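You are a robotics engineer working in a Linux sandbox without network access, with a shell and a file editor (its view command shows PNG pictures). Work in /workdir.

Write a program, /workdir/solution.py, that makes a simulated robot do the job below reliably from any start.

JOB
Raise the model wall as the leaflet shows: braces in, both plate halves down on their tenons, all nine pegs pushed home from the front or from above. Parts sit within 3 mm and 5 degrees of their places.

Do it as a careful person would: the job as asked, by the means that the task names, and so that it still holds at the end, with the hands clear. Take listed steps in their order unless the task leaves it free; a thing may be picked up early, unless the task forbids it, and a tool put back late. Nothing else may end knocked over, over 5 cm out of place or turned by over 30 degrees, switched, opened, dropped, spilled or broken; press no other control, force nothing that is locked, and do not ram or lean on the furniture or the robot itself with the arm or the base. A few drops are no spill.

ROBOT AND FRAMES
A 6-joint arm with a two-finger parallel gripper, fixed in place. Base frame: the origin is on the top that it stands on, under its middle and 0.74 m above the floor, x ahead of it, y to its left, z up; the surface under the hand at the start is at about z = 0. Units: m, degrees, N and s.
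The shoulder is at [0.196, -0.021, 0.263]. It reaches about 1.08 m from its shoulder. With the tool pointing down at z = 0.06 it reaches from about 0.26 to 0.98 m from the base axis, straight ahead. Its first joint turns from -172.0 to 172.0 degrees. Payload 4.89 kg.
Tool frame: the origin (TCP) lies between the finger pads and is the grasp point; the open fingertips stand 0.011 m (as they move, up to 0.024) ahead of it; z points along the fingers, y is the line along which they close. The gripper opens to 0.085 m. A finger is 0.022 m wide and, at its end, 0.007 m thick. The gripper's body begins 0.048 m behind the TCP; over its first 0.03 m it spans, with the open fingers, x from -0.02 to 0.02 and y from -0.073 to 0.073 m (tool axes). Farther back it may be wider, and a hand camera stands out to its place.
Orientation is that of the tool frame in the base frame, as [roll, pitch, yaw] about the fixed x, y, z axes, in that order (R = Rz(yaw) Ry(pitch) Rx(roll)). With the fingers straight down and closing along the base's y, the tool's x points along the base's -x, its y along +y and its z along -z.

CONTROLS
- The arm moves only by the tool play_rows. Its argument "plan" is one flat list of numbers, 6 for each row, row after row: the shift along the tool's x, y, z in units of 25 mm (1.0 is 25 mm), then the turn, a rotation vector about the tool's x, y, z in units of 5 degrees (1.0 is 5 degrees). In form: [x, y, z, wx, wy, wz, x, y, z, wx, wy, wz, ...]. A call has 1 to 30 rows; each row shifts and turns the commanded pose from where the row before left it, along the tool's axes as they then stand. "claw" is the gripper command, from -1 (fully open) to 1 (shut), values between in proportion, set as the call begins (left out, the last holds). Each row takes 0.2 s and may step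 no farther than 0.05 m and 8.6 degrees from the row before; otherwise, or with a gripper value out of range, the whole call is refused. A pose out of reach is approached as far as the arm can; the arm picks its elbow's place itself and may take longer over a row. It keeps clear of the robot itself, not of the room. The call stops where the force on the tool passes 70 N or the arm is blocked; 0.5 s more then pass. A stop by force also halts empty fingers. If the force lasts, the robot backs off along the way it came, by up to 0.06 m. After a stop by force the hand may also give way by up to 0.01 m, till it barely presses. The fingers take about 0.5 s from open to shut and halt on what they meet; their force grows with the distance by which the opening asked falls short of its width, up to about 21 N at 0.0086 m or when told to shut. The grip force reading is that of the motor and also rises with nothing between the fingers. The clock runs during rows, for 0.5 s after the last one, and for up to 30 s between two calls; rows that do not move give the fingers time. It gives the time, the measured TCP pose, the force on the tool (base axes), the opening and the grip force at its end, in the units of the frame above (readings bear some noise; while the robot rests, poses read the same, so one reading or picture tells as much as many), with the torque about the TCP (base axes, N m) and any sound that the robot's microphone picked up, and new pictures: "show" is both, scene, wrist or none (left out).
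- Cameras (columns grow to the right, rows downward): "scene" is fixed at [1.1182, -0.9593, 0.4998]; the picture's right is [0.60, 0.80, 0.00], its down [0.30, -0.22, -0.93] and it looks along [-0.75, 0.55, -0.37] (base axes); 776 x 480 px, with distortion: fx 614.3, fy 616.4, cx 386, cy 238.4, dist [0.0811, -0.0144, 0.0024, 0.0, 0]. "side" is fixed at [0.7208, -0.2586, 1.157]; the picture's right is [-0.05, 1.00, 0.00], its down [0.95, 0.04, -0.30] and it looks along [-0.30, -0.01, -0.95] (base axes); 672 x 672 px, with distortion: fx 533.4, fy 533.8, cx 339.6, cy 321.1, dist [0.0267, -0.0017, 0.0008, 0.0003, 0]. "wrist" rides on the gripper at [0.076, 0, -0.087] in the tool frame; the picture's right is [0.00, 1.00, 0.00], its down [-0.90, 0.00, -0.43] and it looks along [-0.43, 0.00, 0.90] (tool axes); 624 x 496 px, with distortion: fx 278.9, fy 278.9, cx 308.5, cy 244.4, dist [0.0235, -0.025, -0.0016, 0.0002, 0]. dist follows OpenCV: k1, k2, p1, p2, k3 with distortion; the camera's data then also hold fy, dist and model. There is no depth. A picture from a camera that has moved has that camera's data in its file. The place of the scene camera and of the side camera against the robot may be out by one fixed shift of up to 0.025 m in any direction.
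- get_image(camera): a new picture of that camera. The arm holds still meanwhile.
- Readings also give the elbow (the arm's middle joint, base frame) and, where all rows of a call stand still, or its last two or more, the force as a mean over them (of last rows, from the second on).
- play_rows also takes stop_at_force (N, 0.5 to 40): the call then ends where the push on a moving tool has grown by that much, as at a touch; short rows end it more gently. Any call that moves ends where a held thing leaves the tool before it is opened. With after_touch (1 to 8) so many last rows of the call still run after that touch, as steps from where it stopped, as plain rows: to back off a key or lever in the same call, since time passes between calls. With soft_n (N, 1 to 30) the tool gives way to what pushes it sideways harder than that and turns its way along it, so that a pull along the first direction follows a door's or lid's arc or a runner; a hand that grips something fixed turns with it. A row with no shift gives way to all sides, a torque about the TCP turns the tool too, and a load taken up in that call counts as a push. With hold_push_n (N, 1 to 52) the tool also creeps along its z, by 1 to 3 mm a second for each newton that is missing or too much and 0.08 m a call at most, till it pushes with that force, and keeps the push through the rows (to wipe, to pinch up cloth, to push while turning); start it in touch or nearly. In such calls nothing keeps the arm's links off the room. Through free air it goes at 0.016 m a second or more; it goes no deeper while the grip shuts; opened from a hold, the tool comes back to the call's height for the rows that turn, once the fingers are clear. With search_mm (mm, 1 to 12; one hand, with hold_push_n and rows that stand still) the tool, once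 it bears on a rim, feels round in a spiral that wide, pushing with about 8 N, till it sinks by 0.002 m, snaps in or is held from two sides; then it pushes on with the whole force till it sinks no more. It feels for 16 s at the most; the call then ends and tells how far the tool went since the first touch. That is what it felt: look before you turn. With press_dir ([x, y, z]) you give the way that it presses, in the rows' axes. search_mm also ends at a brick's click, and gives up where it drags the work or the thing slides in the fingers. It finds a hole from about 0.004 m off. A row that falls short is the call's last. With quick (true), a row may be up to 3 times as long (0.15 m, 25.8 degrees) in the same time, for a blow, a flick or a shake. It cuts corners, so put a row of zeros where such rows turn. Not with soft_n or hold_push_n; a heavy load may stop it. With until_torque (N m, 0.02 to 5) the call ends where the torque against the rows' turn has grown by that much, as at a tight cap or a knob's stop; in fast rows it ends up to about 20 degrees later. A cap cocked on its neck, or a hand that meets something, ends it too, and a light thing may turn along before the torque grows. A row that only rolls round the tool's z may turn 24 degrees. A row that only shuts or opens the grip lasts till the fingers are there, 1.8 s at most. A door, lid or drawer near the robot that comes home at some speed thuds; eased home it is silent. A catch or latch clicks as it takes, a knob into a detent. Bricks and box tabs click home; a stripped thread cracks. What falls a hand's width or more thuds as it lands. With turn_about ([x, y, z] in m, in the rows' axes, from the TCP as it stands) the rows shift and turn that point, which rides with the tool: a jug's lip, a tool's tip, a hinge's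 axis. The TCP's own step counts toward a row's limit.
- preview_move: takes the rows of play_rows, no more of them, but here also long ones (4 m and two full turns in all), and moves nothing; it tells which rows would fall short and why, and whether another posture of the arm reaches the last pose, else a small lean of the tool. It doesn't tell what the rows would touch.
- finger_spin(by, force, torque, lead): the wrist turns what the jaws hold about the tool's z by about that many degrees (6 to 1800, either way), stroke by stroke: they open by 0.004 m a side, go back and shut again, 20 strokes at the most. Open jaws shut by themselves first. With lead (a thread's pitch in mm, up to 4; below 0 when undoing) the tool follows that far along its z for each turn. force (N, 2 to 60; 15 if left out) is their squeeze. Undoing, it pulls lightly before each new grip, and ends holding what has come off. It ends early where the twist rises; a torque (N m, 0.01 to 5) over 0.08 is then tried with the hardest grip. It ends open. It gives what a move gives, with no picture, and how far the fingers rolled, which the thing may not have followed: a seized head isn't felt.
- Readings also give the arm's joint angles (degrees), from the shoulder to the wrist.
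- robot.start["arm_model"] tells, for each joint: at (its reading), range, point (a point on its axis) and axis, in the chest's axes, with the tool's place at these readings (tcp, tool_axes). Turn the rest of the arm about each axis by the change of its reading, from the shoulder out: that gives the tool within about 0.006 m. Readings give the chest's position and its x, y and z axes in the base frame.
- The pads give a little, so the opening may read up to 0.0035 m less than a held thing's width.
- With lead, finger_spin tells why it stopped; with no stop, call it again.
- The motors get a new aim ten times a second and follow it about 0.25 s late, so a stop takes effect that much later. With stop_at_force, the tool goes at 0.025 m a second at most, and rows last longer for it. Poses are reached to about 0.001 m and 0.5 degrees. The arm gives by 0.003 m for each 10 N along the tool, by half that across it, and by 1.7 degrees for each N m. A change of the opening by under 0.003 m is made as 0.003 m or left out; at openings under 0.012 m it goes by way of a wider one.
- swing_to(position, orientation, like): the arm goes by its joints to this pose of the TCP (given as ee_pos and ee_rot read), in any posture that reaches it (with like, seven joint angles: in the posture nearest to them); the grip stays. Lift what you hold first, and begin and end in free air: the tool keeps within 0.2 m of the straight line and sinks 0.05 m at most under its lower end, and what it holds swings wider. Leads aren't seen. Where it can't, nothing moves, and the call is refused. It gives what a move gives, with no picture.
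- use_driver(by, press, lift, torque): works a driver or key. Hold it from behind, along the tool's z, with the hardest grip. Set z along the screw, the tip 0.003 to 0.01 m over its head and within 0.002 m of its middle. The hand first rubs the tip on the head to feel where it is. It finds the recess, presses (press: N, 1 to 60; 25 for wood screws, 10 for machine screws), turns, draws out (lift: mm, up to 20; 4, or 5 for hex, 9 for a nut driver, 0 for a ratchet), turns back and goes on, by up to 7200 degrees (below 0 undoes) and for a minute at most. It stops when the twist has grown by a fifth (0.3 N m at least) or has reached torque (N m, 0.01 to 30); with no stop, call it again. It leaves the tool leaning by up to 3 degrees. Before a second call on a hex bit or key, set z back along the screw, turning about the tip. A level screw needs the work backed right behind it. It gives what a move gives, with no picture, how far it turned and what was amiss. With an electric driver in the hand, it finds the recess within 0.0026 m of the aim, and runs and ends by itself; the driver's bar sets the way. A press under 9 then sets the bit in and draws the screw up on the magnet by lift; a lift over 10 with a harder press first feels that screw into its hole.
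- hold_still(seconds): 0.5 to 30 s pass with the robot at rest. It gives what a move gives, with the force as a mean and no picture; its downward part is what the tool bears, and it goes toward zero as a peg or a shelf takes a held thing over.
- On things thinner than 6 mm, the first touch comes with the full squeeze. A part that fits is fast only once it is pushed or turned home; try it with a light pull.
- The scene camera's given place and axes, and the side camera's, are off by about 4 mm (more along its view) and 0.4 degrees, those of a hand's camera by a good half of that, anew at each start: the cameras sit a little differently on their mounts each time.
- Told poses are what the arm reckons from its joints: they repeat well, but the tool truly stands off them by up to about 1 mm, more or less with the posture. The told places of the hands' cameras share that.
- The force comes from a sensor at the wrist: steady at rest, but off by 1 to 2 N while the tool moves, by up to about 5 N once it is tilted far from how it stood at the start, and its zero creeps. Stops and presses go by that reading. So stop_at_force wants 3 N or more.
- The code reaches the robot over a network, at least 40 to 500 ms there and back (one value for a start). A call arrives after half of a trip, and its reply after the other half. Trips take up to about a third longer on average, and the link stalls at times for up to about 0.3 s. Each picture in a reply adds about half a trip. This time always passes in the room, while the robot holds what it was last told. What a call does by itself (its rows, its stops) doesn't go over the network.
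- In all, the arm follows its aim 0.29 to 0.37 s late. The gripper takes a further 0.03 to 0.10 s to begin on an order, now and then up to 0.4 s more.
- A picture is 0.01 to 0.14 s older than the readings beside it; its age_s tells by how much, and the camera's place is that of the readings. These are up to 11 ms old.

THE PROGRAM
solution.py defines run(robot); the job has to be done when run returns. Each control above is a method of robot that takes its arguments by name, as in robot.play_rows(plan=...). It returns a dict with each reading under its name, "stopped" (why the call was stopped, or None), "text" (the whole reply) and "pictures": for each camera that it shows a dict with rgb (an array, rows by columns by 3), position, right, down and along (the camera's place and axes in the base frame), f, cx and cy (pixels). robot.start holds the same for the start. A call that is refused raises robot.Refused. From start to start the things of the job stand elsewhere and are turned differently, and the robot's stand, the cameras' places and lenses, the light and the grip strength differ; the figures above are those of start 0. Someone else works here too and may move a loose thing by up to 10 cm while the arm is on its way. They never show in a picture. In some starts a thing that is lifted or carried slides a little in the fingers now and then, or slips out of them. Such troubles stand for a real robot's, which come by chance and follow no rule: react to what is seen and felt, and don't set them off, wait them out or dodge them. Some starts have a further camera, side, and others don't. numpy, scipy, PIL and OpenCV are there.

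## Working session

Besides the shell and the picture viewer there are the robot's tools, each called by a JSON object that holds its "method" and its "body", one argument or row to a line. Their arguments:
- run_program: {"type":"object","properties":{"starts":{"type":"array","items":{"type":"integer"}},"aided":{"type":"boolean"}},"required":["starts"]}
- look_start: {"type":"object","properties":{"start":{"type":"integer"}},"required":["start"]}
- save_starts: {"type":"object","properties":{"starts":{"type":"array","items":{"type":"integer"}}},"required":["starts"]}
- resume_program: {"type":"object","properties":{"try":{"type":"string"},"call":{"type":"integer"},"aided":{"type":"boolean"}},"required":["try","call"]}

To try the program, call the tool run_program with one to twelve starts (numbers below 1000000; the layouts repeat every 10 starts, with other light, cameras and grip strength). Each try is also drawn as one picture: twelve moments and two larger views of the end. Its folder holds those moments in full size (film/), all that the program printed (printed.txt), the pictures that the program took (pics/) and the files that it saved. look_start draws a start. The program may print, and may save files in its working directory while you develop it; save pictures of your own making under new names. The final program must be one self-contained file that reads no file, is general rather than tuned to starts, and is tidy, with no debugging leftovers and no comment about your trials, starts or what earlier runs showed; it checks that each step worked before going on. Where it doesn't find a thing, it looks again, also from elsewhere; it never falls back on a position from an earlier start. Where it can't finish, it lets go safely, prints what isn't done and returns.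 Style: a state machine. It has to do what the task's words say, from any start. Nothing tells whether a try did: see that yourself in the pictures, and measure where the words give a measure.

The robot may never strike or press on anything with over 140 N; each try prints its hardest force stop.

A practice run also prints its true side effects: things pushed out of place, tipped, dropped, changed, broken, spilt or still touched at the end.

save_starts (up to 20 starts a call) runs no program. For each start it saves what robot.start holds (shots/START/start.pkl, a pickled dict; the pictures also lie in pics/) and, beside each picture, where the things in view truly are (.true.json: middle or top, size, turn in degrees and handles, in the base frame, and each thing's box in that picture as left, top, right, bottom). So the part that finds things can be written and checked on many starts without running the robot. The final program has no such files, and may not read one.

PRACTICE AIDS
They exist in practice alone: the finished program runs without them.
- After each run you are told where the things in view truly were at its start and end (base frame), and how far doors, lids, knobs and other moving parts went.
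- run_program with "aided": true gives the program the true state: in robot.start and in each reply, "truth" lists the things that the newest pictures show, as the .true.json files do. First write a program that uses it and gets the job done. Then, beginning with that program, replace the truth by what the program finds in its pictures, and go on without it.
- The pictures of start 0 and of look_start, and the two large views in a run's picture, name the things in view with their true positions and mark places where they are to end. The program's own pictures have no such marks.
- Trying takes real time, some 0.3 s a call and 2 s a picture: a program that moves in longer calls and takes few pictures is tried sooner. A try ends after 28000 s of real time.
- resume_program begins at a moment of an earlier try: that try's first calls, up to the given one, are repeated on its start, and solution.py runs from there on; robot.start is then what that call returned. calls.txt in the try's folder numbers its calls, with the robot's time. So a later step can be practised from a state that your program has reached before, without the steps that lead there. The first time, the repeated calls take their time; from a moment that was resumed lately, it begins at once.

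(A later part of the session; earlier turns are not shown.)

```bash
cd /workdir; cat src/90_builder.py
```

```text
# ---------------------------------------------------------------- the job, as a state machine

HOVER = 0.06
FEED_FORCE = {POST: 9, BRACE: 6, LOWER: 9, UPPER: 9, PEG: 11}
BIAS = {BRACE: 0.6 * EZ, UPPER: 0.7 * EX}  # A post's mortise rises as the post gives way; the laps must miss each other (mm).
PRESS_FORCES = (14, 28, 48)  # If none of these gets a part home, it is drawn out and set again.
GENTLE_PULL = 12  # Less than lets a part slide between the pads (N).
SEATED = 1.8 * MM  # A part that lacks no more than this is home.
NUDGES = [(0, 0), (0, 0), (0, 1), (1, 0), (-1, 0), (0, -1), (1, 1), (-1, 1), (1, -1), (-1, -1), (0, 2), (2, 0), (-2, 0), (0, -2)]
MOST_FAILURES, MOST_SETBACKS, MOST_INSPECTIONS = 12, 50, 5
MOST_SECONDS = 7200


class Builder:
    """Each state is a method that does one step, checks it, and returns the next state."""

    def __init__(self, robot):
        self.bench = Bench(robot)
        self.arm, self.room = self.bench.arm, self.bench.room
        self.steps = leaflet()
        self.places = [place for step in self.steps for place in step]
        self.place, self.job, self.trouble = self.places[0], None, None
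        self.spot = None  # Where a part was last known to be.
        self.origin = None  # The pose in which the held part lay.
        self.views, self.way_out = [], []
        self.misses, self.presses, self.refusals = collections.Counter(), collections.Counter(), collections.Counter()
        self.setbacks = self.inspections = self.lost = 0
        self.chance = np.random.default_rng(0)
        self.inspected = self.squared = False

    def run(self):
        state = self.survey
        while state:
            state = self.step(state)

    def step(self, state):
        try:
            return state()
        except Exception as trouble:  # Whatever it is, the hand still has to let go safely.
            print(f"Setback in {state.__name__}: {trouble}")
            self.trouble, self.setbacks = trouble, self.setbacks + 1
            self.place.failures += not isinstance(trouble, Slipped)
            if state == self.finish:
                return self.report
            return self.recover if self.setbacks < MOST_SETBACKS else self.finish

    @property
    def planner(self):
        return Planner(self.room, self.bench.wall, self.misses)

    @property
    def way(self):
        return self.bench.sill.pose[:3, :3] @ self.place.way

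    def lacking(self, T):
        """How far a part at this pose is from being home, at its worst joint."""
        tips = apply(inverse(self.place.seat), self.place.tips)
        return ((apply(self.bench.seat(self.place), tips) - apply(T, tips)) @ self.way).max()

    def stations(self):
        return self.place.stations(self.bench.seat(self.place) @ inverse(self.room.held.pose), self.bench.sill.pose)

    def drawn(self):
        """The tool's pose with the held part drawn straight out of its joint."""
        aim, place = self.arm.aim, self.place
        return moved(aim, -(place.travel + place.CLEAR - self.lacking(self.room.held.at(aim))) * self.way)

    # ---- the usual round

    def survey(self):
        self.bench.survey(0.58 - 0.05 * (self.setbacks % 3))
        return self.search

    def choose(self):
        """Picks the next place of the leaflet's first unfinished step, and the part for it."""
        step = next((step for step in self.steps if not all(place.home for place in step)), [])
        todo = sorted((place for place in step if not place.home and place.failures < MOST_FAILURES), key=lambda place: place.failures // 3)
        if not todo or self.arm.reply["t"] > MOST_SECONDS:
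            return self.finish if self.inspected or self.inspections >= MOST_INSPECTIONS else self.inspect
        self.place = place = next((place for place in todo if place.part), todo[0])
        self.job, self.spot, self.inspected = None, None, False
        if place.part and place.shape is not BRACE and self.presses[place] < len(PRESS_FORCES):
            return self.press
        if place.shape is PEG and place.way[2] and not self.squared:
            return self.square
        self.job = self.planner.best(place, [place.part]) if place.part else self.plan([p for p in todo if not p.part])
        if not self.job:
            return self.shove
        self.place = self.job.place
        self.place.failures += self.job.berth is not None
        return self.sight_tenons if place.shape in PLATES and self.job.berth is None and not place.part else self.approach

    def plan(self, todo):
        """The first that can be done: a part as the kit offers it, a stray peg back to its block, any part, a part laid anew."""
        planner, place, bench = self.planner, todo[0], self.bench
        parts = list(filter(planner.uncovered, bench.loose(place.shape)))
        strays = [part for part in parts if part not in bench.stocked]

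        def jobs():
            if place.shape is POST:
                yield planner.first(todo, parts)
            if place.shape is PEG:
                yield planner.best(place, [part for part in parts if part not in strays])
                yield from (planner.restocking(place, part, bench.free_holes()) for part in strays)
            yield planner.best(place, parts)
            yield from (planner.restaging(place, part) for part in strays)

        return next(filter(None, jobs()), None)

    def sight_tenons(self):
        """Measures from above the tenons that the plate will hide. A brace whose tenon would miss has to be set again."""
        bench, place = self.bench, self.place
        views = bench.wall_views(*[(place.tips.mean(0), 0.2, slant - EZ, -EY) for slant in (0.4 * EY, -0.1 * EY)])
        bench.fit_wall(views, place)
        bench.fit_hosts(views, place)
        for host in place.hosts:
            bench.remember(host.part)
        for host, tip in zip(place.hosts, place.tips):
            if host.shape is BRACE and host.failures < 3:
                brace, post = (apply(bench.built[p.part] @ inverse(p.seat), tip) - tip for p in (host, host.hosts[0]))
                host.home = -brace @ host.way < 3.5 * MM and abs(brace[1] - post[1]) < 2.2 * MM
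        return self.approach if all(host.home for host in place.hosts) else self.choose

    def square(self):
        """Pinches the lap, so that the plate halves come into line and their holes meet."""
        arm, tool = self.arm, self.planner.pinching()
        self.squared = True
        if tool is not None:
            arm.grip(LAP_OPENING)
            self.bench.travel(tool @ shift(z=-HOVER))
            if arm.play(line(arm.aim, tool, 5 * MM), rest=1, stop_at_force=6) and apart(arm.tool, tool)[0] > 4 * MM:
                raise Trouble("the fingers met something")
            arm.grip(0)
            self.squared = arm.opening < (2 * HALF_DEPTH + 1.5) * MM
            self.withdraw()
        if not self.squared:
            raise Trouble("the plate halves don't come into line")
        return self.choose

    def approach(self):
        """Goes over the part and looks whether it still lies there."""
        bench, part, grip = self.bench, self.job.part, self.job.grip
        self.spot = part.centre
        self.arm.grip(self.job.opening)
        views = [bench.travel(part.pose @ grip.taking @ shift(z=-HOVER))]
        whole = bench.loose(BLOCK)[0] if part in bench.stocked else part
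        if part is self.place.part:
            if not self.gauge(views, [0]):
                raise Amiss(f"{self.place.name} isn't where it was left")
        elif not bench.still_there(whole, views):
            self.job = None
            bench.forget(whole)
            raise Trouble("the part has been moved")
        return self.grasp

    def grasp(self):
        """Closes on the part. A lying peg is so low that the fingertips first feel for what it lies on."""
        arm, job, part = self.arm, self.job, self.job.part
        goal = part.pose @ job.grip.taking
        lying = part.shape is PEG and part not in self.bench.stocked and part is not self.place.part
        stopped = arm.play(line(arm.aim, moved(goal, 3 * MM * lying * EZ), 5 * MM), rest=1, stop_at_force=6)
        if stopped and (inverse(arm.tool) @ goal)[2, 3] > (6 if lying else 2) * MM:
            raise Trouble("the fingers met something")
        if lying:
            arm.feed(-EZ, 9 * MM, 3)
            advance = fingertip(job.grip.width) - fingertip(arm.opening)  # The fingertips go forward as they close.
            arm.play([moved(arm.tool, -advance * arm.tool[2, 2] * EZ)], rest=1)
        short = (inverse(arm.tool) @ goal)[:3, 3] * (not lying)
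        arm.grip(0)
        if abs(arm.opening - job.grip.width) > 3.5 * MM:
            if part.shape is PEG and part is not self.place.part:
                self.bench.forget(part)
            raise Trouble("the fingers didn't close on the part")
        self.origin = part.pose @ inverse(job.symmetry)
        part.pose, part.held, self.room.held = shift(short[0], 0, short[2]) @ inverse(job.symmetry @ job.grip.pose), True, part
        self.bench.stocked = [peg for peg in self.bench.stocked if peg is not part]
        if part is not self.place.part:
            return self.lift
        self.place.part, self.place.home, self.origin = None, False, None
        self.place.failures += 1
        del self.bench.built[part], self.presses[self.place]
        return self.draw_out

    def lift(self):
        arm = self.arm
        self.way_out = [moved(arm.aim, HOVER * EZ)]
        if arm.play(line(arm.aim, self.way_out[0], 5 * MM), rest=1, stop_at_force=25):
            raise Trouble("the part doesn't come free")
        self.bench.fit_load(arm.picture())
        return self.carry if self.job.berth is None else self.set_down if self.job.hole is None else self.restock

    def draw_out(self):
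        """Pulls a part that sits badly out of its joint, to set it anew."""
        arm = self.arm
        self.way_out = [self.drawn()] + self.stations()[::-1]
        if arm.play(line(arm.aim, self.way_out[0], 4 * MM), rest=1, stop_at_force=GENTLE_PULL):
            raise Trouble("the part sticks in its joint")
        self.bench.fit_load(arm.picture())
        if arm.play(path(self.way_out, 5 * MM), rest=1, stop_at_force=GENTLE_PULL):
            raise Trouble("the part doesn't come free")
        return self.carry

    def carry(self):
        """Brings the part to where its joint is in sight."""
        tool = self.bench.wall @ self.place.seat @ inverse(self.room.held.pose)
        self.way_out = []
        self.views = [self.bench.travel(self.place.stations(tool, self.bench.wall)[0])]
        self.bench.fit_load(self.views[0])
        self.bench.fit_joint(self.views, self.place)
        self.refusals.clear()
        return self.present

    def present(self):
        """Goes on towards the joint's mouth and measures again."""
        stops = [self.arm.aim] + self.stations()
        if self.room.clearance(stops[-1], self.arm.opening, self.room.held) < 0:
            raise Trouble("the part can't be set as it is held")
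        self.way_out = stops[::-1]
        self.views.append(self.arm.look(path(stops, 6 * MM)))
        self.bench.fit_load(self.views[-1])
        self.bench.fit_joint(self.views, self.place)
        return self.insert

    def insert(self):
        """Feeds the part in with a light push. After a refusal it is nudged aside or, for a peg that got in part way, aslant."""
        arm, place, part, wall = self.arm, self.place, self.room.held, self.bench.sill.pose
        across = np.delete(np.eye(3), np.abs(place.way).argmax(), 0) @ wall[:3, :3].T
        aside, aslant = (np.array(NUDGES[self.refusals[inside]]) @ across for inside in (False, True))
        seat = moved(self.bench.seat(place), (1.2 * aside + wall[:3, :3] @ BIAS.get(place.shape, np.zeros(3))) * MM)
        lean = np.cross(self.way, 3.5 * wall[:3, :3] @ place.draw + 2.5 * aslant)
        mouth = place.mouth(seat @ inverse(part.pose), wall)

        def course(ahead):
            """The slant is given up once the peg's tip is through the tenon."""
            share = np.clip((34 * MM - ahead) / (10 * MM), 0, 1)
            return about(seat[:3, 3], lean, share * min(np.linalg.norm(lean), 5.5)) @ moved(mouth, ahead * self.way)

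        self.way_out = [mouth] + self.stations()[::-1]
        arm.settle(course(0), apply(part.pose @ inverse(place.seat), place.tips), self.way)
        drift = arm.aim @ inverse(course(0))
        arm.feed(self.way, self.lacking(part.at(arm.tool)) + 6 * MM, FEED_FORCE[place.shape], lambda ahead: drift @ course(ahead))
        with contextlib.suppress(Trouble):  # The joint may hide most of the part by now.
            self.bench.fit_load(arm.picture())
        lacking = self.lacking(part.at(arm.tool))
        if lacking < (min(8 + 1.5 * self.refusals[True], 16) if place.shape is PEG else 3) * MM:
            return self.release
        self.refusals[place.shape is PEG and lacking < 30 * MM] += 1
        if max(self.refusals.values()) == len(NUDGES):
            raise Trouble(f"{place.name} doesn't go in")
        return self.back_out

    def back_out(self):
        """Draws the part out of its joint, for another go."""
        arm = self.arm
        self.views[1:] = [arm.look(path([arm.aim, self.drawn(), self.stations()[-1]], 4 * MM))]
        self.bench.fit_load(self.views[-1])
        self.bench.fit_joint(self.views, self.place)
        return self.insert

    def release(self):
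        arm, part = self.arm, self.room.held
        beyond = 0 if part.shape is PEG else max(-self.lacking(part.at(arm.tool)), 0)
        arm.play([moved(arm.tool, -beyond * self.way)], rest=1)
        self.enter(part)
        self.views = [self.withdraw(part)]
        return self.check

    def enter(self, part):
        """Counts the held part to the wall."""
        place = self.place
        part.pose, part.held, self.room.held = part.at(self.arm.tool), False, None
        place.part, self.bench.built[part], self.way_out = part, place.seat, []
        if place.shape is PEG:
            spun = axes(place.seat[:3, 2], self.bench.sill.pose[:3, :3].T @ part.pose[:3, 0])
            self.bench.built[part] = pose(place.seat[:3, 3], spun)

    def withdraw(self, part=None):
        """Opens as wide as there is room for, backs off (aslant, if the arm can't go straight) and takes a picture."""
        arm = self.arm
        others = [thing for thing in self.room.things if thing is not part]
        roomy = [room for room in JAW_ROOMS if self.room.hand_gap(arm.tool, arm.opening + room, others) > 1 * MM]
        arm.grip(arm.opening + max(roomy, default=min(JAW_ROOMS)))
        for distance, slant in itertools.product((0.05, 0.03), (0, 25, -25, 50, -50)):
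            poses = line(arm.aim, arm.aim @ pose(-distance * leaning(EZ, EX, slant)), 0.01)
            if (not slant or self.room.clearance(poses[-1], arm.opening) > 0) and arm.can_follow(poses):
                return arm.look(poses)
        return arm.look()

    def gauge(self, views, guesses):
        """Measures how deep the place's part sits, starting from what it may lack; false if it doesn't show."""
        place, part, bench = self.place, self.place.part, self.bench
        bench.fit_joint(views, place)
        fits = []
        for lacking in guesses:
            part.pose = moved(bench.seat(place) @ inverse(place.seat) @ bench.built[part], -lacking * self.way)
            support = bench.fit_seated(place, views, 2.5) * (self.lacking(part.pose) > -4 * MM)
            expected = place.home and self.lacking(part.pose) < 2 * SEATED
            fits.append((support + 0.15 * (expected and support > 0.5), support, part.pose))
        _, support, part.pose = max(fits, key=lambda fit: fit[0])
        place.home = support > 0.5 and self.lacking(part.pose) < SEATED + 0.5 * MM * place.failures * (place.shape is BRACE)
        if place.home and place.shape is BRACE:
            bench.remember(part)
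        return support > 0.5

    def check(self):
        """Sees whether the part just set is there, and home."""
        place = self.place
        views = self.bench.place_views(place) if place.shape in PLATES or self.presses[place] > 1 else self.views
        if not self.gauge(views, [max(self.lacking(place.part.pose), 0)]) and not self.shows(0):
            raise Amiss(f"{place.name} doesn't show where it belongs")
        self.misses.clear()
        self.spot = None
        return self.choose

    def press(self):
        """Pushes a part home with the shut fingertips, harder each time."""
        arm, place, part = self.arm, self.place, self.place.part
        lacking = max(self.lacking(part.pose), 0)
        top = {PEG: (0, 0, PEG_HEAD), POST: (0, 0, POST_HEIGHT + 21)}.get(place.shape) or (BALANCE[place.shape], 0, PLATE_HEIGHT)
        square = pose(apply(part.pose, np.array(top) * MM), axes(self.way, self.bench.sill.pose[:3, 0]))
        tools = [square @ turn(EZ, roll) @ turn(EY, lean) @ shift(z=-fingertip(0)) for lean in (0, 15, -15) for roll in range(0, 360, 30)]
        costs = [self.planner.difficulty([moved(tool, lacking * self.way), moved(tool, -0.04 * self.way)], 0, part)
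                 + apart(tool, arm.tool)[1] / 200 + 40 * (1 - tool[:3, 2] @ self.way) for tool in tools]
        if min(costs) == np.inf:
            raise Trouble(f"{place.name} can't be reached")
        tool, force = tools[np.argmin(costs)], PRESS_FORCES[self.presses[place]]
        self.presses[place] += 1
        arm.grip(0)
        self.bench.travel(moved(tool, -0.01 * self.way))
        arm.feed(self.way, 0.01 + lacking + 0.02, force)
        part.pose = moved(part.pose, np.clip((arm.tool[:3, 3] - tool[:3, 3]) @ self.way, 0, lacking) * self.way)
        self.views = [arm.look(line(arm.aim, moved(tool, -0.03 * self.way), 0.006))]
        return self.check

    def inspect(self):
        """Looks from the side at each part that no later part locks in, and forgets those that are gone."""
        self.inspections += self.trouble is None
        for place in self.places[::-1]:
            if place.part and not any(place in other.hosts and other.part for other in self.places):
                self.place = place
                if not any(self.shows(aside) for aside in (0, 0.5, -0.5)):
                    self.spot = apply(self.bench.wall @ place.seat, place.shape.centre)
                    self.bench.forget(place.part)
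                    place.part, place.home = None, False
        self.inspected = True
        return self.search

    def shows(self, aside):
        try:
            return self.gauge(self.bench.place_views(self.place, aside), np.arange(0, 0.75 * self.place.travel, 8 * MM))
        except Amiss:
            return False

    # ---- when something has gone wrong

    def recover(self):
        """Gets the hand clear, then goes on with whatever is in doubt. A held part that doesn't come away is let go where it is."""
        arm, part = self.arm, self.room.held
        if self.bench.wall is None:
            return self.survey
        if self.job:
            self.misses[self.job.grip] += 0.4 if isinstance(self.trouble, Slipped) else 2
        self.squared &= isinstance(self.trouble, Slipped)
        way_out, self.way_out = self.way_out, []
        arm.play([arm.tool], rest=2)
        holding = part and arm.opening > self.job.grip.width / 2
        if holding and not arm.play(path([arm.aim] + way_out, 5 * MM), rest=1, stop_at_force=GENTLE_PULL):
            self.job.berth = self.job.hole = None
            return self.set_down
        doubtful = isinstance(self.trouble, Amiss) or holding
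        if part:
            self.spot = apply(arm.tool, part.centre)
            if np.linalg.norm(self.spot - apply(self.bench.wall @ self.place.seat, part.shape.centre)) < self.place.travel + 10 * MM:
                self.enter(part)
                doubtful = True
            else:
                self.bench.forget(part)
        if holding or self.room.clearance(arm.tool, arm.opening) < 0.01:
            self.withdraw()
        return self.inspect if doubtful else self.search

    def set_down(self):
        """Lays the held part on the bench, to be found and taken anew."""
        arm, part = self.arm, self.room.held
        self.way_out = []
        berths = itertools.chain([self.job.berth, self.origin], self.planner.berths(part))
        goals = (moved(berth @ inverse(part.pose), HOVER * EZ) for berth in berths if berth is not None)
        route = next(filter(None, map(self.bench.route, itertools.islice(goals, 12))), None)
        if route is None:
            raise Trouble("there is nowhere to lay the part")
        arm.move(route)
        arm.feed(-EZ, HOVER, 4)
        self.spot = apply(arm.tool, part.centre)
        self.bench.forget(part)
        self.withdraw()
        return self.inspect if isinstance(self.trouble, Amiss) else self.search

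    def restock(self):
        """Stands the held peg in the block, where it can be taken like the others."""
        arm, bench, peg, block = self.arm, self.bench, self.room.held, self.bench.loose(BLOCK)[0]
        berth, hole = (inverse(block.pose) @ T for T in (self.job.berth, self.job.hole))
        self.way_out = []
        view = bench.travel(moved(self.job.berth @ inverse(peg.pose), 0.045 * EZ))
        bench.fit_load(view)
        if not bench.still_there(block, [view]):
            raise Trouble("the block has been moved")
        goal = block.pose @ berth @ inverse(peg.pose)
        self.way_out = [arm.aim]
        arm.settle(moved(goal, (STOCK_DEPTH + 3 * MM) * EZ), apply(peg.pose, -PEG_SHANK * MM * EZ)[None], -EZ)
        arm.feed(-EZ, STOCK_DEPTH + 3 * MM, 4)
        if arm.tool[2, 3] - goal[2, 3] > 6 * MM:
            raise Trouble("the peg doesn't go into the block")
        peg.pose, peg.held, self.room.held = block.pose @ hole, False, None
        bench.stocked.append(peg)
        self.withdraw(peg)
        return self.choose

    def shove(self):
        """Pushes a part that can't be taken as it lies into the open. If that can't be done either, it is looked for anew."""
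        arm, bench, place = self.arm, self.bench, self.place
        strays = [part for part in bench.loose(place.shape) if part not in bench.stocked]
        shove = next(filter(None, (self.planner.shoving(place, part, self.chance) for part in strays)), None)
        if shove is None:
            for part in strays:
                self.spot = part.centre
                bench.forget(part)
            raise (Trouble if strays else Amiss)(f"no part for {place.name} can be taken")
        place.failures += 1
        self.spot = shove.part.centre
        arm.grip(0)
        bench.travel(shove.tool @ shift(z=-HOVER))
        if not arm.play(line(arm.aim, shove.tool, 5 * MM), rest=1, stop_at_force=6):
            arm.play(line(arm.aim, moved(shove.tool, shove.stroke), 5 * MM), rest=1, stop_at_force=15)
            self.spot = self.spot + arm.tool[:3, 3] - shove.tool[:3, 3]
        behind = moved(arm.aim, -3 * MM * unit(shove.stroke))
        bench.forget(shove.part)
        arm.move(path([arm.aim, behind, behind @ shift(z=-HOVER)], 0.01))
        return self.search

    def search(self):
        """Looks for what is missing; all over the bench only once for each loss, unless no work can go on without it."""
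        bench = self.bench
        self.trouble = None
        thorough = len(bench.missing()) > self.lost or not bench.loose(self.place.shape)
        bench.search(self.spot, self.chance.uniform(0, 360) if thorough else None)
        self.spot, self.lost = None, len(bench.missing())
        return self.choose

    # ---- the end

    def finish(self):
        """Lets go of anything held and takes the hand clear."""
        if self.room.held:
            self.set_down()
        if self.bench.wall is not None:
            self.bench.wall_views(((0, -0.05, 0.1), 0.42, -EZ, -EY))
        return self.report

    def report(self):
        undone = [place.name for place in self.places if not place.home]
        print("Not done: " + ", ".join(undone) if undone else "The wall is raised and pegged.")
        return None


def run(robot):
    Builder(robot).run()
```

```bash
cd /workdir; cat src/70_arm.py src/80_bench.py
```

```text
# ---------------------------------------------------------------- the arm

class Trouble(Exception):
    """A step didn't go as planned."""


class Slipped(Trouble):
    """What the hand held has left it."""


class Amiss(Trouble):
    """What has been built doesn't look as it should."""


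class Arm:
    """Moves the tool through poses, and keeps what the robot last told."""

    def __init__(self, robot):
        self.robot = robot
        self.kinematics = Kinematics(robot.start)
        self.read(robot.start)
        self.aim = self.tool
        self.camera = HandCamera(inverse(self.tool) @ camera_pose(robot.start["pictures"]["wrist"]))

    def read(self, reply):
        self.reply = reply
        self.tool = pose(reply["ee_pos"], Rotation.from_euler("xyz", reply["ee_rot"], degrees=True).as_matrix())
        self.force, self.moment = np.array(reply["ft_force"]), np.array(reply["moment"])
        self.opening = reply["grip_width"]

    def rows(self, poses):
        steps = [inverse(A) @ B for A, B in zip([self.aim] + poses, poses)]
        return [float(v) for step in steps for v in np.append(step[:3, 3] / 0.025, rotvec(step) / DEG / 5)]

    def can_follow(self, poses):
        """Asks the robot whether it would get through these poses."""
        some = poses[::-1][::1 + (len(poses) - 1) // 30][::-1]
        try:
            return not self.robot.preview_move(plan=self.rows(some)).get("would fall short")
        except self.robot.Refused:
            return False

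    def play(self, poses, rest=0, **options):
        """Runs through the poses; returns why the robot stopped short, if it did."""
        poses = list(poses)
        poses += [poses[-1] if poses else self.aim] * rest
        for first in range(0, len(poses), 30):
            chunk, last = poses[first:first + 30], first + 30 >= len(poses)
            self.read(self.robot.play_rows(plan=self.rows(chunk), **{k: v for k, v in options.items() if last or k != "show"}))
            stopped = self.reply["stopped"] or next((words for words in ("out of reach", "leant on something") if words in self.reply["text"]), None)
            if stopped:
                self.aim = self.tool if "now the measured one" in stopped else self.nearest([self.aim] + chunk)
                if "left the tool" in stopped:
                    raise Slipped("the part slipped out of the fingers")
                return stopped
            self.aim = chunk[-1]
        return None

    def nearest(self, poses):
        """The pose on a path that the tool has got to."""
        fine = [T for A, B in zip(poses, poses[1:]) for T in [A] + line(A, B, 0.3 * MM, 0.2)]
        best = min(fine, key=lambda T: np.dot(apart(T, self.tool), (1, 0.002)))
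        return best if np.dot(apart(best, self.tool), (1, 0.002)) < 0.01 else self.tool

    def grip(self, opening):
        """Sets the fingers to an opening; 0 is the hardest grip."""
        claw = np.interp(opening, (0, 7.9 * MM, 47.2 * MM, 71.9 * MM, FULL_OPENING), (1, 0.8, -0.1, -0.7, -1))
        self.play([], rest=6, claw=float(claw))

    def picture(self):
        return View(self.robot.get_image(camera="wrist")["pictures"]["wrist"], self.camera, self.tool, self.opening)

    def move(self, poses, **options):
        """A move through free air that ends at rest. The commanded pose drifts, so it is taken anew from the readings."""
        way = [self.aim, *poses]
        stopped = self.play(poses, rest=2, **options)
        if stopped:
            reached = np.argmin([apart(T, self.tool)[0] for T in way])
            self.play(path([self.aim] + way[max(reached - 2, 0):reached][::-1], 0.01), rest=1)
            raise Trouble(stopped)
        self.aim = pose((self.aim[:3, 3] + self.tool[:3, 3]) / 2, self.aim[:3, :3] @ spin(0.3 * rotvec(inverse(self.aim) @ self.tool)))

    def look(self, poses=()):
        """Ends such a move with a picture of the hand's camera."""
        self.move(poses, show="wrist")
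        return View(self.reply["pictures"]["wrist"], self.camera, self.tool, self.opening)

    def settle(self, goal, points, way):
        """Brings points that ride with the tool to where the goal has them, closely in all but the given direction."""
        for allowed in (0.45, 0.5, 0.6, 0.8, np.inf):
            self.move(line(self.aim, goal, 0.012, 4))
            misses = np.cross(apply(self.tool, points) - apply(goal, points), way)
            if np.linalg.norm(misses, axis=1).max() < allowed * MM and apart(self.tool, goal)[1] < allowed:
                break
            # The arm ignores very small steps, so it comes again from farther off.
            self.play([moved(self.aim, -2 * MM * way) @ turn(EX, 0.5)], rest=1)

    def feed(self, way, distance, force, course=None):
        """Advances step by step till the tool has gone the distance or pushes with this force.

        It goes straight, unless a course gives the pose for each distance along the way.
        """
        start, origin, free = self.aim, self.tool[:3, 3], self.force
        ahead = 0.0
        while ahead < distance + force * 0.4 * MM + 2 * MM:
            left = distance - (self.tool[:3, 3] - origin) @ way
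            if left < 0.5 * MM or (free - self.force) @ way > force or np.linalg.norm(self.force - free) > force + 15:
                break
            ahead += np.clip(left, 1 * MM, 2.5 * MM)
            if self.play([course(ahead) if course else moved(start, ahead * way)], rest=1):
                break

# ---------------------------------------------------------------- looking about and getting about

KIT = {BLOCK: 1, POST: 3, BRACE: 4, LOWER: 1, UPPER: 1, PEG: 9}
# How far a part can sit off the wall's own pose, about the points that lead it in (mm, degrees).
PLAY = {POST: (0.4, 0.4, 0.4, 0.8, 0.8, 0.3), BRACE: (0.7, 0.7, 0.7, 1.5, 1.5, 1.5), PEG: (0.4, 0.4, 0.4, 1, 1, 1),
        LOWER: (1, 1, 1, 0.6, 0.4, 0.4), UPPER: (1, 1, 1, 0.6, 0.4, 0.4)}
# From the best to the least: how far a load keeps from anything, from the bench's edges (more when it is high), and from over the sill.
CARRYING = [(0.02, 0.085, 0.06), (0.02, 0.055, 0.08), (0.02, 0.02, 0.06), (0.02, 0.02, -1), (0.008, 0, -1), (0.012, -1, -1)]


class Bench:
    """The arm in the room: it travels, looks, and keeps the room's things up to date."""

    def __init__(self, robot):
        self.arm = Arm(robot)
        self.room = Room(self.arm.kinematics)
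        self.sill = self.wall = None
        self.built = {}  # Each thing in the wall, and its pose in the wall's frame.
        self.stocked = []  # The pegs that stand in their block.

    # ---- getting about

    def route(self, goal):
        """A clear route; a load stays over the bench, and off the wall, if it can."""
        arm, load = self.arm, self.room.held

        def margins(tools):
            points = np.array([apply(inverse(self.wall) @ tool, load.centre) for tool in tools])
            return np.array([min(bench_margin(point) - 0.3 * point[2] for point in points), SILL.distance(points * (1, 1, 0)).min()])

        def keeping(wanted):
            return lambda tools: not load or (margins(tools) > np.minimum(wanted, margins([arm.aim, goal]) - 0.02)).all()

        for room, *kept in CARRYING if load else [(0.02,), (0.008,)]:
            for route in itertools.islice(self.room.routes(arm.aim, goal, arm.opening, room, keeping(kept)), 8):
                if arm.can_follow(route):
                    return route
        return None

    def travel(self, goal):
        """Goes to the goal by a clear route and takes a picture there."""
        poses = self.route(goal)
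        if poses is None:
            raise Trouble("no clear route")
        return self.arm.look(poses)

    def viewpoints(self, target, distance, sight, heading):
        """Poses of the tool that show the target, with their cost.

        The camera should look along sight, with its picture's bottom towards heading (None: any way).
        """
        kinematics = self.arm.kinematics
        here = kinematics.joints(self.arm.reply)
        outward = unit((target - kinematics.base) * (1, 1, 0))
        upright = axes(sight, (outward if heading is None else heading) - 0.3 * EZ)
        leans = [(0, 0)] + [(size, way) for size in (12, 25, 40) for way in range(0, 360, 60)]
        for (size, way), roll, farther in itertools.product(leans, (0, 20, -20, 45, -45, 90, -90, 135, -135), (1, 1.25, 1.7)):
            frame = pose(target, upright) @ turn(leaning(EX, EY, way), size) @ turn(EZ, roll - 90)
            tool = frame @ shift(z=-distance * farther) @ turn(EX, -14) @ inverse(self.arm.camera.mount)
            q = kinematics.solve(tool)
            if q is not None and kinematics.slack(q) > 8:
                yield size / 12 + abs(roll) / (200 if heading is None else 25) + 8 * (farther - 1) + np.abs(q - here).max(), tool

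    def view(self, target, distance, sight=-EZ, heading=None):
        """A picture of the target from the best place that the arm can get to."""
        options = sorted(self.viewpoints(target, distance, unit(sight), heading), key=lambda option: option[0])
        clear = (tool for _, tool in options if self.room.clearance(tool, self.arm.opening, self.room.held) > 0.025)
        for tool in itertools.islice(clear, 6):
            poses = self.route(tool)
            if poses is not None:
                return self.arm.look(poses)
        raise Trouble("no place to look from")

    def wall_views(self, *requests):
        """Such pictures, with target, distance, sight and heading in the wall's frame; those that can't be had are left out."""
        wall, views = self.sill.pose, []
        for point, distance, sight, heading in requests:
            with contextlib.suppress(Trouble):
                views.append(self.view(apply(wall, np.array(point)), distance, wall[:3, :3] @ sight,
                                       None if heading is None else wall[:3, :3] @ heading))
        return views

    def place_views(self, place, aside=0.0):
        """A picture across the way in, which shows how deep a part sits."""
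        sight = 0.45 * EY - EZ if place.way[1] else EY - 0.45 * EZ
        return self.wall_views((apply(place.seat, place.shape.centre), 0.2, sight + aside * EX, -EY))

    def sweep(self):
        return self.wall_views(*[((x, -0.05, 0), 0.48, -EZ, -EY) for x in (0.4, 0.12, -0.16, -0.44)])

    # ---- what stands and lies about

    def find_sill(self, distance):
        arm, base = self.arm, self.arm.kinematics.base
        arm.play(line(arm.aim, moved(arm.aim, max(0.0, 0.42 - arm.aim[2, 3]) * EZ), 0.04), claw=-1.0)
        for bearing in (-20, 20, -55, 55, 0, -85, 90):
            target = base * (1, 1, 0) + 0.4 * leaning(EX, EY, bearing)
            view = self.view(target, distance, heading=unit(target - base))
            found = Finder([view], [], pose(target), (-0.45, 0.45, -0.45, 0.45), 5 * MM).find(SILL)
            if found and view.sees(apply(found[0].pose, SILL.outline), ()).mean() > 0.8:
                self.sill = found[0]
                self.room.things = [self.sill]
                self.room.fixtures[1:] = [Thing(LEAFLET, self.sill.pose)]
                return
        raise Trouble("the sill is nowhere to be seen")

    def calibrate(self):
        """Finds where the camera truly sits, from views of the sill from all sides."""
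        stations = [(-0.12, EX * 0.6, -EX), (-0.1, EY * 0.7, -EY), (-0.08, -EX * 0.6, EX), (0.0, -EY * 0.3, -EY), (0.1, EY * 0.5, -EX)]
        views = self.wall_views(*[((x, 0, 0.04), 0.26, slant - EZ, heading) for x, slant, heading in stations])
        told = self.arm.camera.mount
        if len(views) < 3 or calibrate(self.sill, views).support < 0.6:
            self.arm.camera.mount = told
            raise Trouble("the sill doesn't look as it should")
        return views

    def survey(self, distance):
        """Finds the sill from this distance, calibrates the camera and finds the loose parts."""
        self.find_sill(distance)
        near, far = self.calibrate(), self.sweep()
        self.built = {self.sill: pose()}
        finder = Finder(far, self.room.things, self.sill.pose, BENCH)
        for shape in (BLOCK, POST, BRACE, LOWER, UPPER):
            found = finder.find(shape, KIT[shape])
            finder.pass_over(found)
            self.room.things += found
        guesses = [Guess([thing], pose(thing.centre), (2, 2, 1.5, 0.3, 0.3, 1)) for thing in self.room.things]
        refine(guesses, near + far, self.room.things, farthest=0.7, play=0.3 * MM, free_mount=True)
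        self.wall = self.sill.pose
        self.stock_pegs(far, 0.0)

    def loose(self, shape=None):
        return [t for t in self.room.things if t not in self.built and not t.held and shape in (None, t.shape)]

    def missing(self):
        """A shape for each thing of the kit that isn't accounted for."""
        return [shape for shape in KIT for _ in range(KIT[shape] - sum(thing.shape is shape for thing in self.room.things))]

    def forget(self, thing):
        for gone in [thing] + (self.stocked if thing.shape is BLOCK else []):
            self.room.things.remove(gone)
            self.built.pop(gone, None)
        self.stocked = [peg for peg in self.stocked if peg in self.room.things]
        if self.room.held is thing:
            self.room.held = None

    def standing(self, peg, views):
        """How clearly the views show a peg in its hole of the block."""
        guess = self.fit([Thing(PEG, peg.pose)], views, peg.pose, (0.5, 0.5, 0.5, 0.5, 0.5, 0.5), farthest=0.7)
        return guess.support * min(guess.samples / 70, 1)

    def free_holes(self):
        """The poses that a peg would have in the block's empty holes."""
        holes = itertools.product((-BLOCK_PITCH, 0, BLOCK_PITCH), (-BLOCK_PITCH, 0, BLOCK_PITCH), [BLOCK_TOP])
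        poses = [block.pose @ pose(np.array(hole) * MM) for hole in holes for block in self.loose(BLOCK)]
        return [T for T in poses if not any(overlap(Thing(PEG, T), peg, 0.0) for peg in self.loose(PEG))]

    def stock_pegs(self, views, least):
        """Puts the missing pegs down to those holes of the block where they show best, if they show this clearly."""
        shown = {peg: self.standing(peg, views) for peg in (Thing(PEG, hole) for hole in self.free_holes())}
        found = [peg for peg in sorted(shown, key=shown.get, reverse=True)[:self.missing().count(PEG)] if shown[peg] >= least]
        self.stocked += found
        self.room.things += found

    def review(self, views):
        """Brings the larger loose things that these views show up to date, and forgets those that are gone."""
        for thing in self.loose():
            others = [other for other in self.room.things if other is not thing]
            showing = [view for view in views if view.sees(apply(thing.pose, thing.shape.outline), others).mean() > 0.6]
            if showing and thing.shape is not PEG and not self.still_there(thing, [max(showing, key=lambda view: view.worth(thing))], 0.7):
                self.forget(thing)

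    def finder(self, views, shape, point, reach):
        """A finder for the bench around a point of the wall's frame."""
        extent = np.clip(np.repeat(point[:2], 2) + reach * np.array([-1, 1, -1, 1]), np.repeat(BENCH[::2], 2), np.repeat(BENCH[1::2], 2))
        return (PegFinder if shape is PEG else Finder)(views, self.room.things, self.wall, extent)

    def look_into(self, hint):
        """Looks closely at what may be a missing thing, and takes it up if it is."""
        point, shape = apply(inverse(self.wall), hint.centre), hint.shape
        sights = (-EZ, 0.3 * EX - 0.2 * np.sign(point[1]) * EY - EZ)
        views = self.wall_views(*[(point, max(0.22, 2.2 * shape.radius), sight, None) for sight in sights])
        found = self.finder(views, shape, point, 2 * shape.radius + 0.03).find(shape, fallen=True) if views else []
        for thing in found:
            thing.pose = flat(thing) if shape is PEG and thing.centre[2] < 10 * MM else thing.pose
        self.room.things += found
        if found and shape is BLOCK:
            self.stock_pegs(views, 0.4)

    def lookouts(self, spot, bearing):
        """Views for a search, each lot with the middle and the reach of its patch. With a bearing, all the bench is seen from near by."""
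        if spot is not None:
            spot = np.clip(apply(inverse(self.wall), spot), (BENCH[0], BENCH[2], 0), (BENCH[1], BENCH[3], 0))
            yield self.wall_views((spot, 0.4, -EZ, None)), spot, 0.3
        for block in self.loose(BLOCK) if PEG in self.missing() else ():
            point = apply(inverse(self.wall), block.centre)
            yield self.wall_views(*[(point, 0.25, slant * EX - EZ, None) for slant in (0.3, -0.3)]), point, 0.16
        if self.missing():
            yield self.sweep(), np.zeros(3), 1.0
        patches = [np.array([x, y, 0]) for y in (-0.13, 0.13) for x in np.linspace(-0.48, 0.48, 6)] if bearing is not None else []
        for point in sorted(patches, key=lambda point: 0 if spot is None else np.linalg.norm(point - spot)):
            if self.missing():
                yield self.wall_views((point, 0.3, 0.25 * leaning(EX, EY, bearing) - 2.5 * point[1] * EY - EZ, None)), point, 0.25

    def search(self, spot, bearing):
        """Looks for what is missing: around the spot, at the block, and over the whole bench."""
        for views, point, reach in self.lookouts(spot, bearing):
            self.review(views)
            if views and PEG in self.missing():
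                self.stock_pegs(views, 0.6)
            for shape in KIT:
                if views and shape in self.missing():
                    for hint in self.finder(views, shape, point, reach).find(shape, 3, fallen=True, least=0.45):
                        if shape in self.missing() and self.room.gap(hint.centre[None], self.room.fixtures) > 0:
                            self.look_into(hint)

    # ---- measuring

    def fit(self, things, views, frame, spread, farthest=0.35):
        if not views:
            raise Trouble("no place to look from")
        guess = Guess(things, frame, spread)
        scan(guess, views, self.room.things, farthest + 0.1)
        refine([guess], views, self.room.things, farthest)
        return guess

    def still_there(self, thing, views, farthest=0.35):
        """Measures a loose thing anew; false if the views don't show it near its known pose."""
        together = self.loose(BLOCK) + self.stocked if thing.shape is BLOCK else [thing]
        guess = self.fit(together, views, pose(thing.centre), (2.5, 2.5, 1.5, 0.2, 0.2, min(4, 0.15 / thing.shape.radius)), farthest)
        there = guess.support >= (0.45 if thing.shape is PEG else 0.6)
        if not there:
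            guess.set(np.zeros(6))
        return there

    def fit_load(self, view):
        """Measures how the held part sits between the pads, where it may have slid or swung."""
        load, pads = self.room.held, shift(z=fingertip(view.opening) - 10 * MM)
        support, found = 0.0, load.pose
        for play in (1.5, 4, 9):
            guess = self.fit([load], [view], pads, (play, 0.5, play, 0.5, play, 0.5))
            if guess.support > support + 0.07 and guess.samples > 36:
                support, found = guess.support, load.pose
            guess.set(np.zeros(6))
            if support > 0.75:
                break
        if support < 0.55:
            raise Trouble("the part doesn't sit in the fingers as it should")
        load.pose = found

    def fit_wall(self, views, place):
        """Places all that is built as the arm now reckons it near this place."""
        for thing, seat in self.built.items():
            thing.pose = self.wall @ seat
        standing = [thing for thing in self.built if thing is not place.part]
        if self.fit(standing, views, self.wall @ pose(place.tips.mean(0)), (1.5, 2, 1.5, 0.15, 0.15, 0.15)).support < 0.4:
            raise Amiss("the wall doesn't look as it should")

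    def fit_seated(self, place, views, travel=0.0):
        """Measures a part in its place, where its depth is in doubt by about this travel (mm); tells how clearly it shows."""
        spread = np.array(PLAY[place.shape], float) + travel * np.append(np.abs(place.way), [0, 0, 0])
        return self.fit([place.part], views, self.sill.pose @ pose(place.tips.mean(0)), spread).support

    def fit_hosts(self, views, place):
        for host in place.hosts:
            if self.fit_seated(host, views) < 0.45:
                raise Amiss(f"{host.name} doesn't show where it belongs")

    def fit_joint(self, views, place):
        """Measures the wall and then, unless there are several, the part that takes this place's part."""
        self.fit_wall(views, place)
        if len(place.hosts) == 1:
            self.fit_hosts(views, place)

    def remember(self, part):
        self.built[part] = inverse(self.sill.pose) @ part.pose

    def seat(self, place):
        """The pose of a place's seat as its hosts now stand."""
        back = inverse(self.sill.pose)
        points = place.tips + 18 * MM * EZ * (len(place.hosts) > 1)
        offsets = np.array([apply(back @ host.part.pose @ inverse(host.seat), point) - point
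                            for host, point in zip(place.hosts, points)] or [np.zeros(3)])
        if len(offsets) == 1:
            return self.sill.pose @ pose(offsets[0]) @ place.seat
        slope, offset = np.polyfit(points[:, 0], offsets[:, 1], 1)
        middle = (offsets[:, 0].min() + offsets[:, 0].max()) / 2
        return self.sill.pose @ shift(middle, offset) @ turn(EZ, slope / DEG) @ place.seat
```

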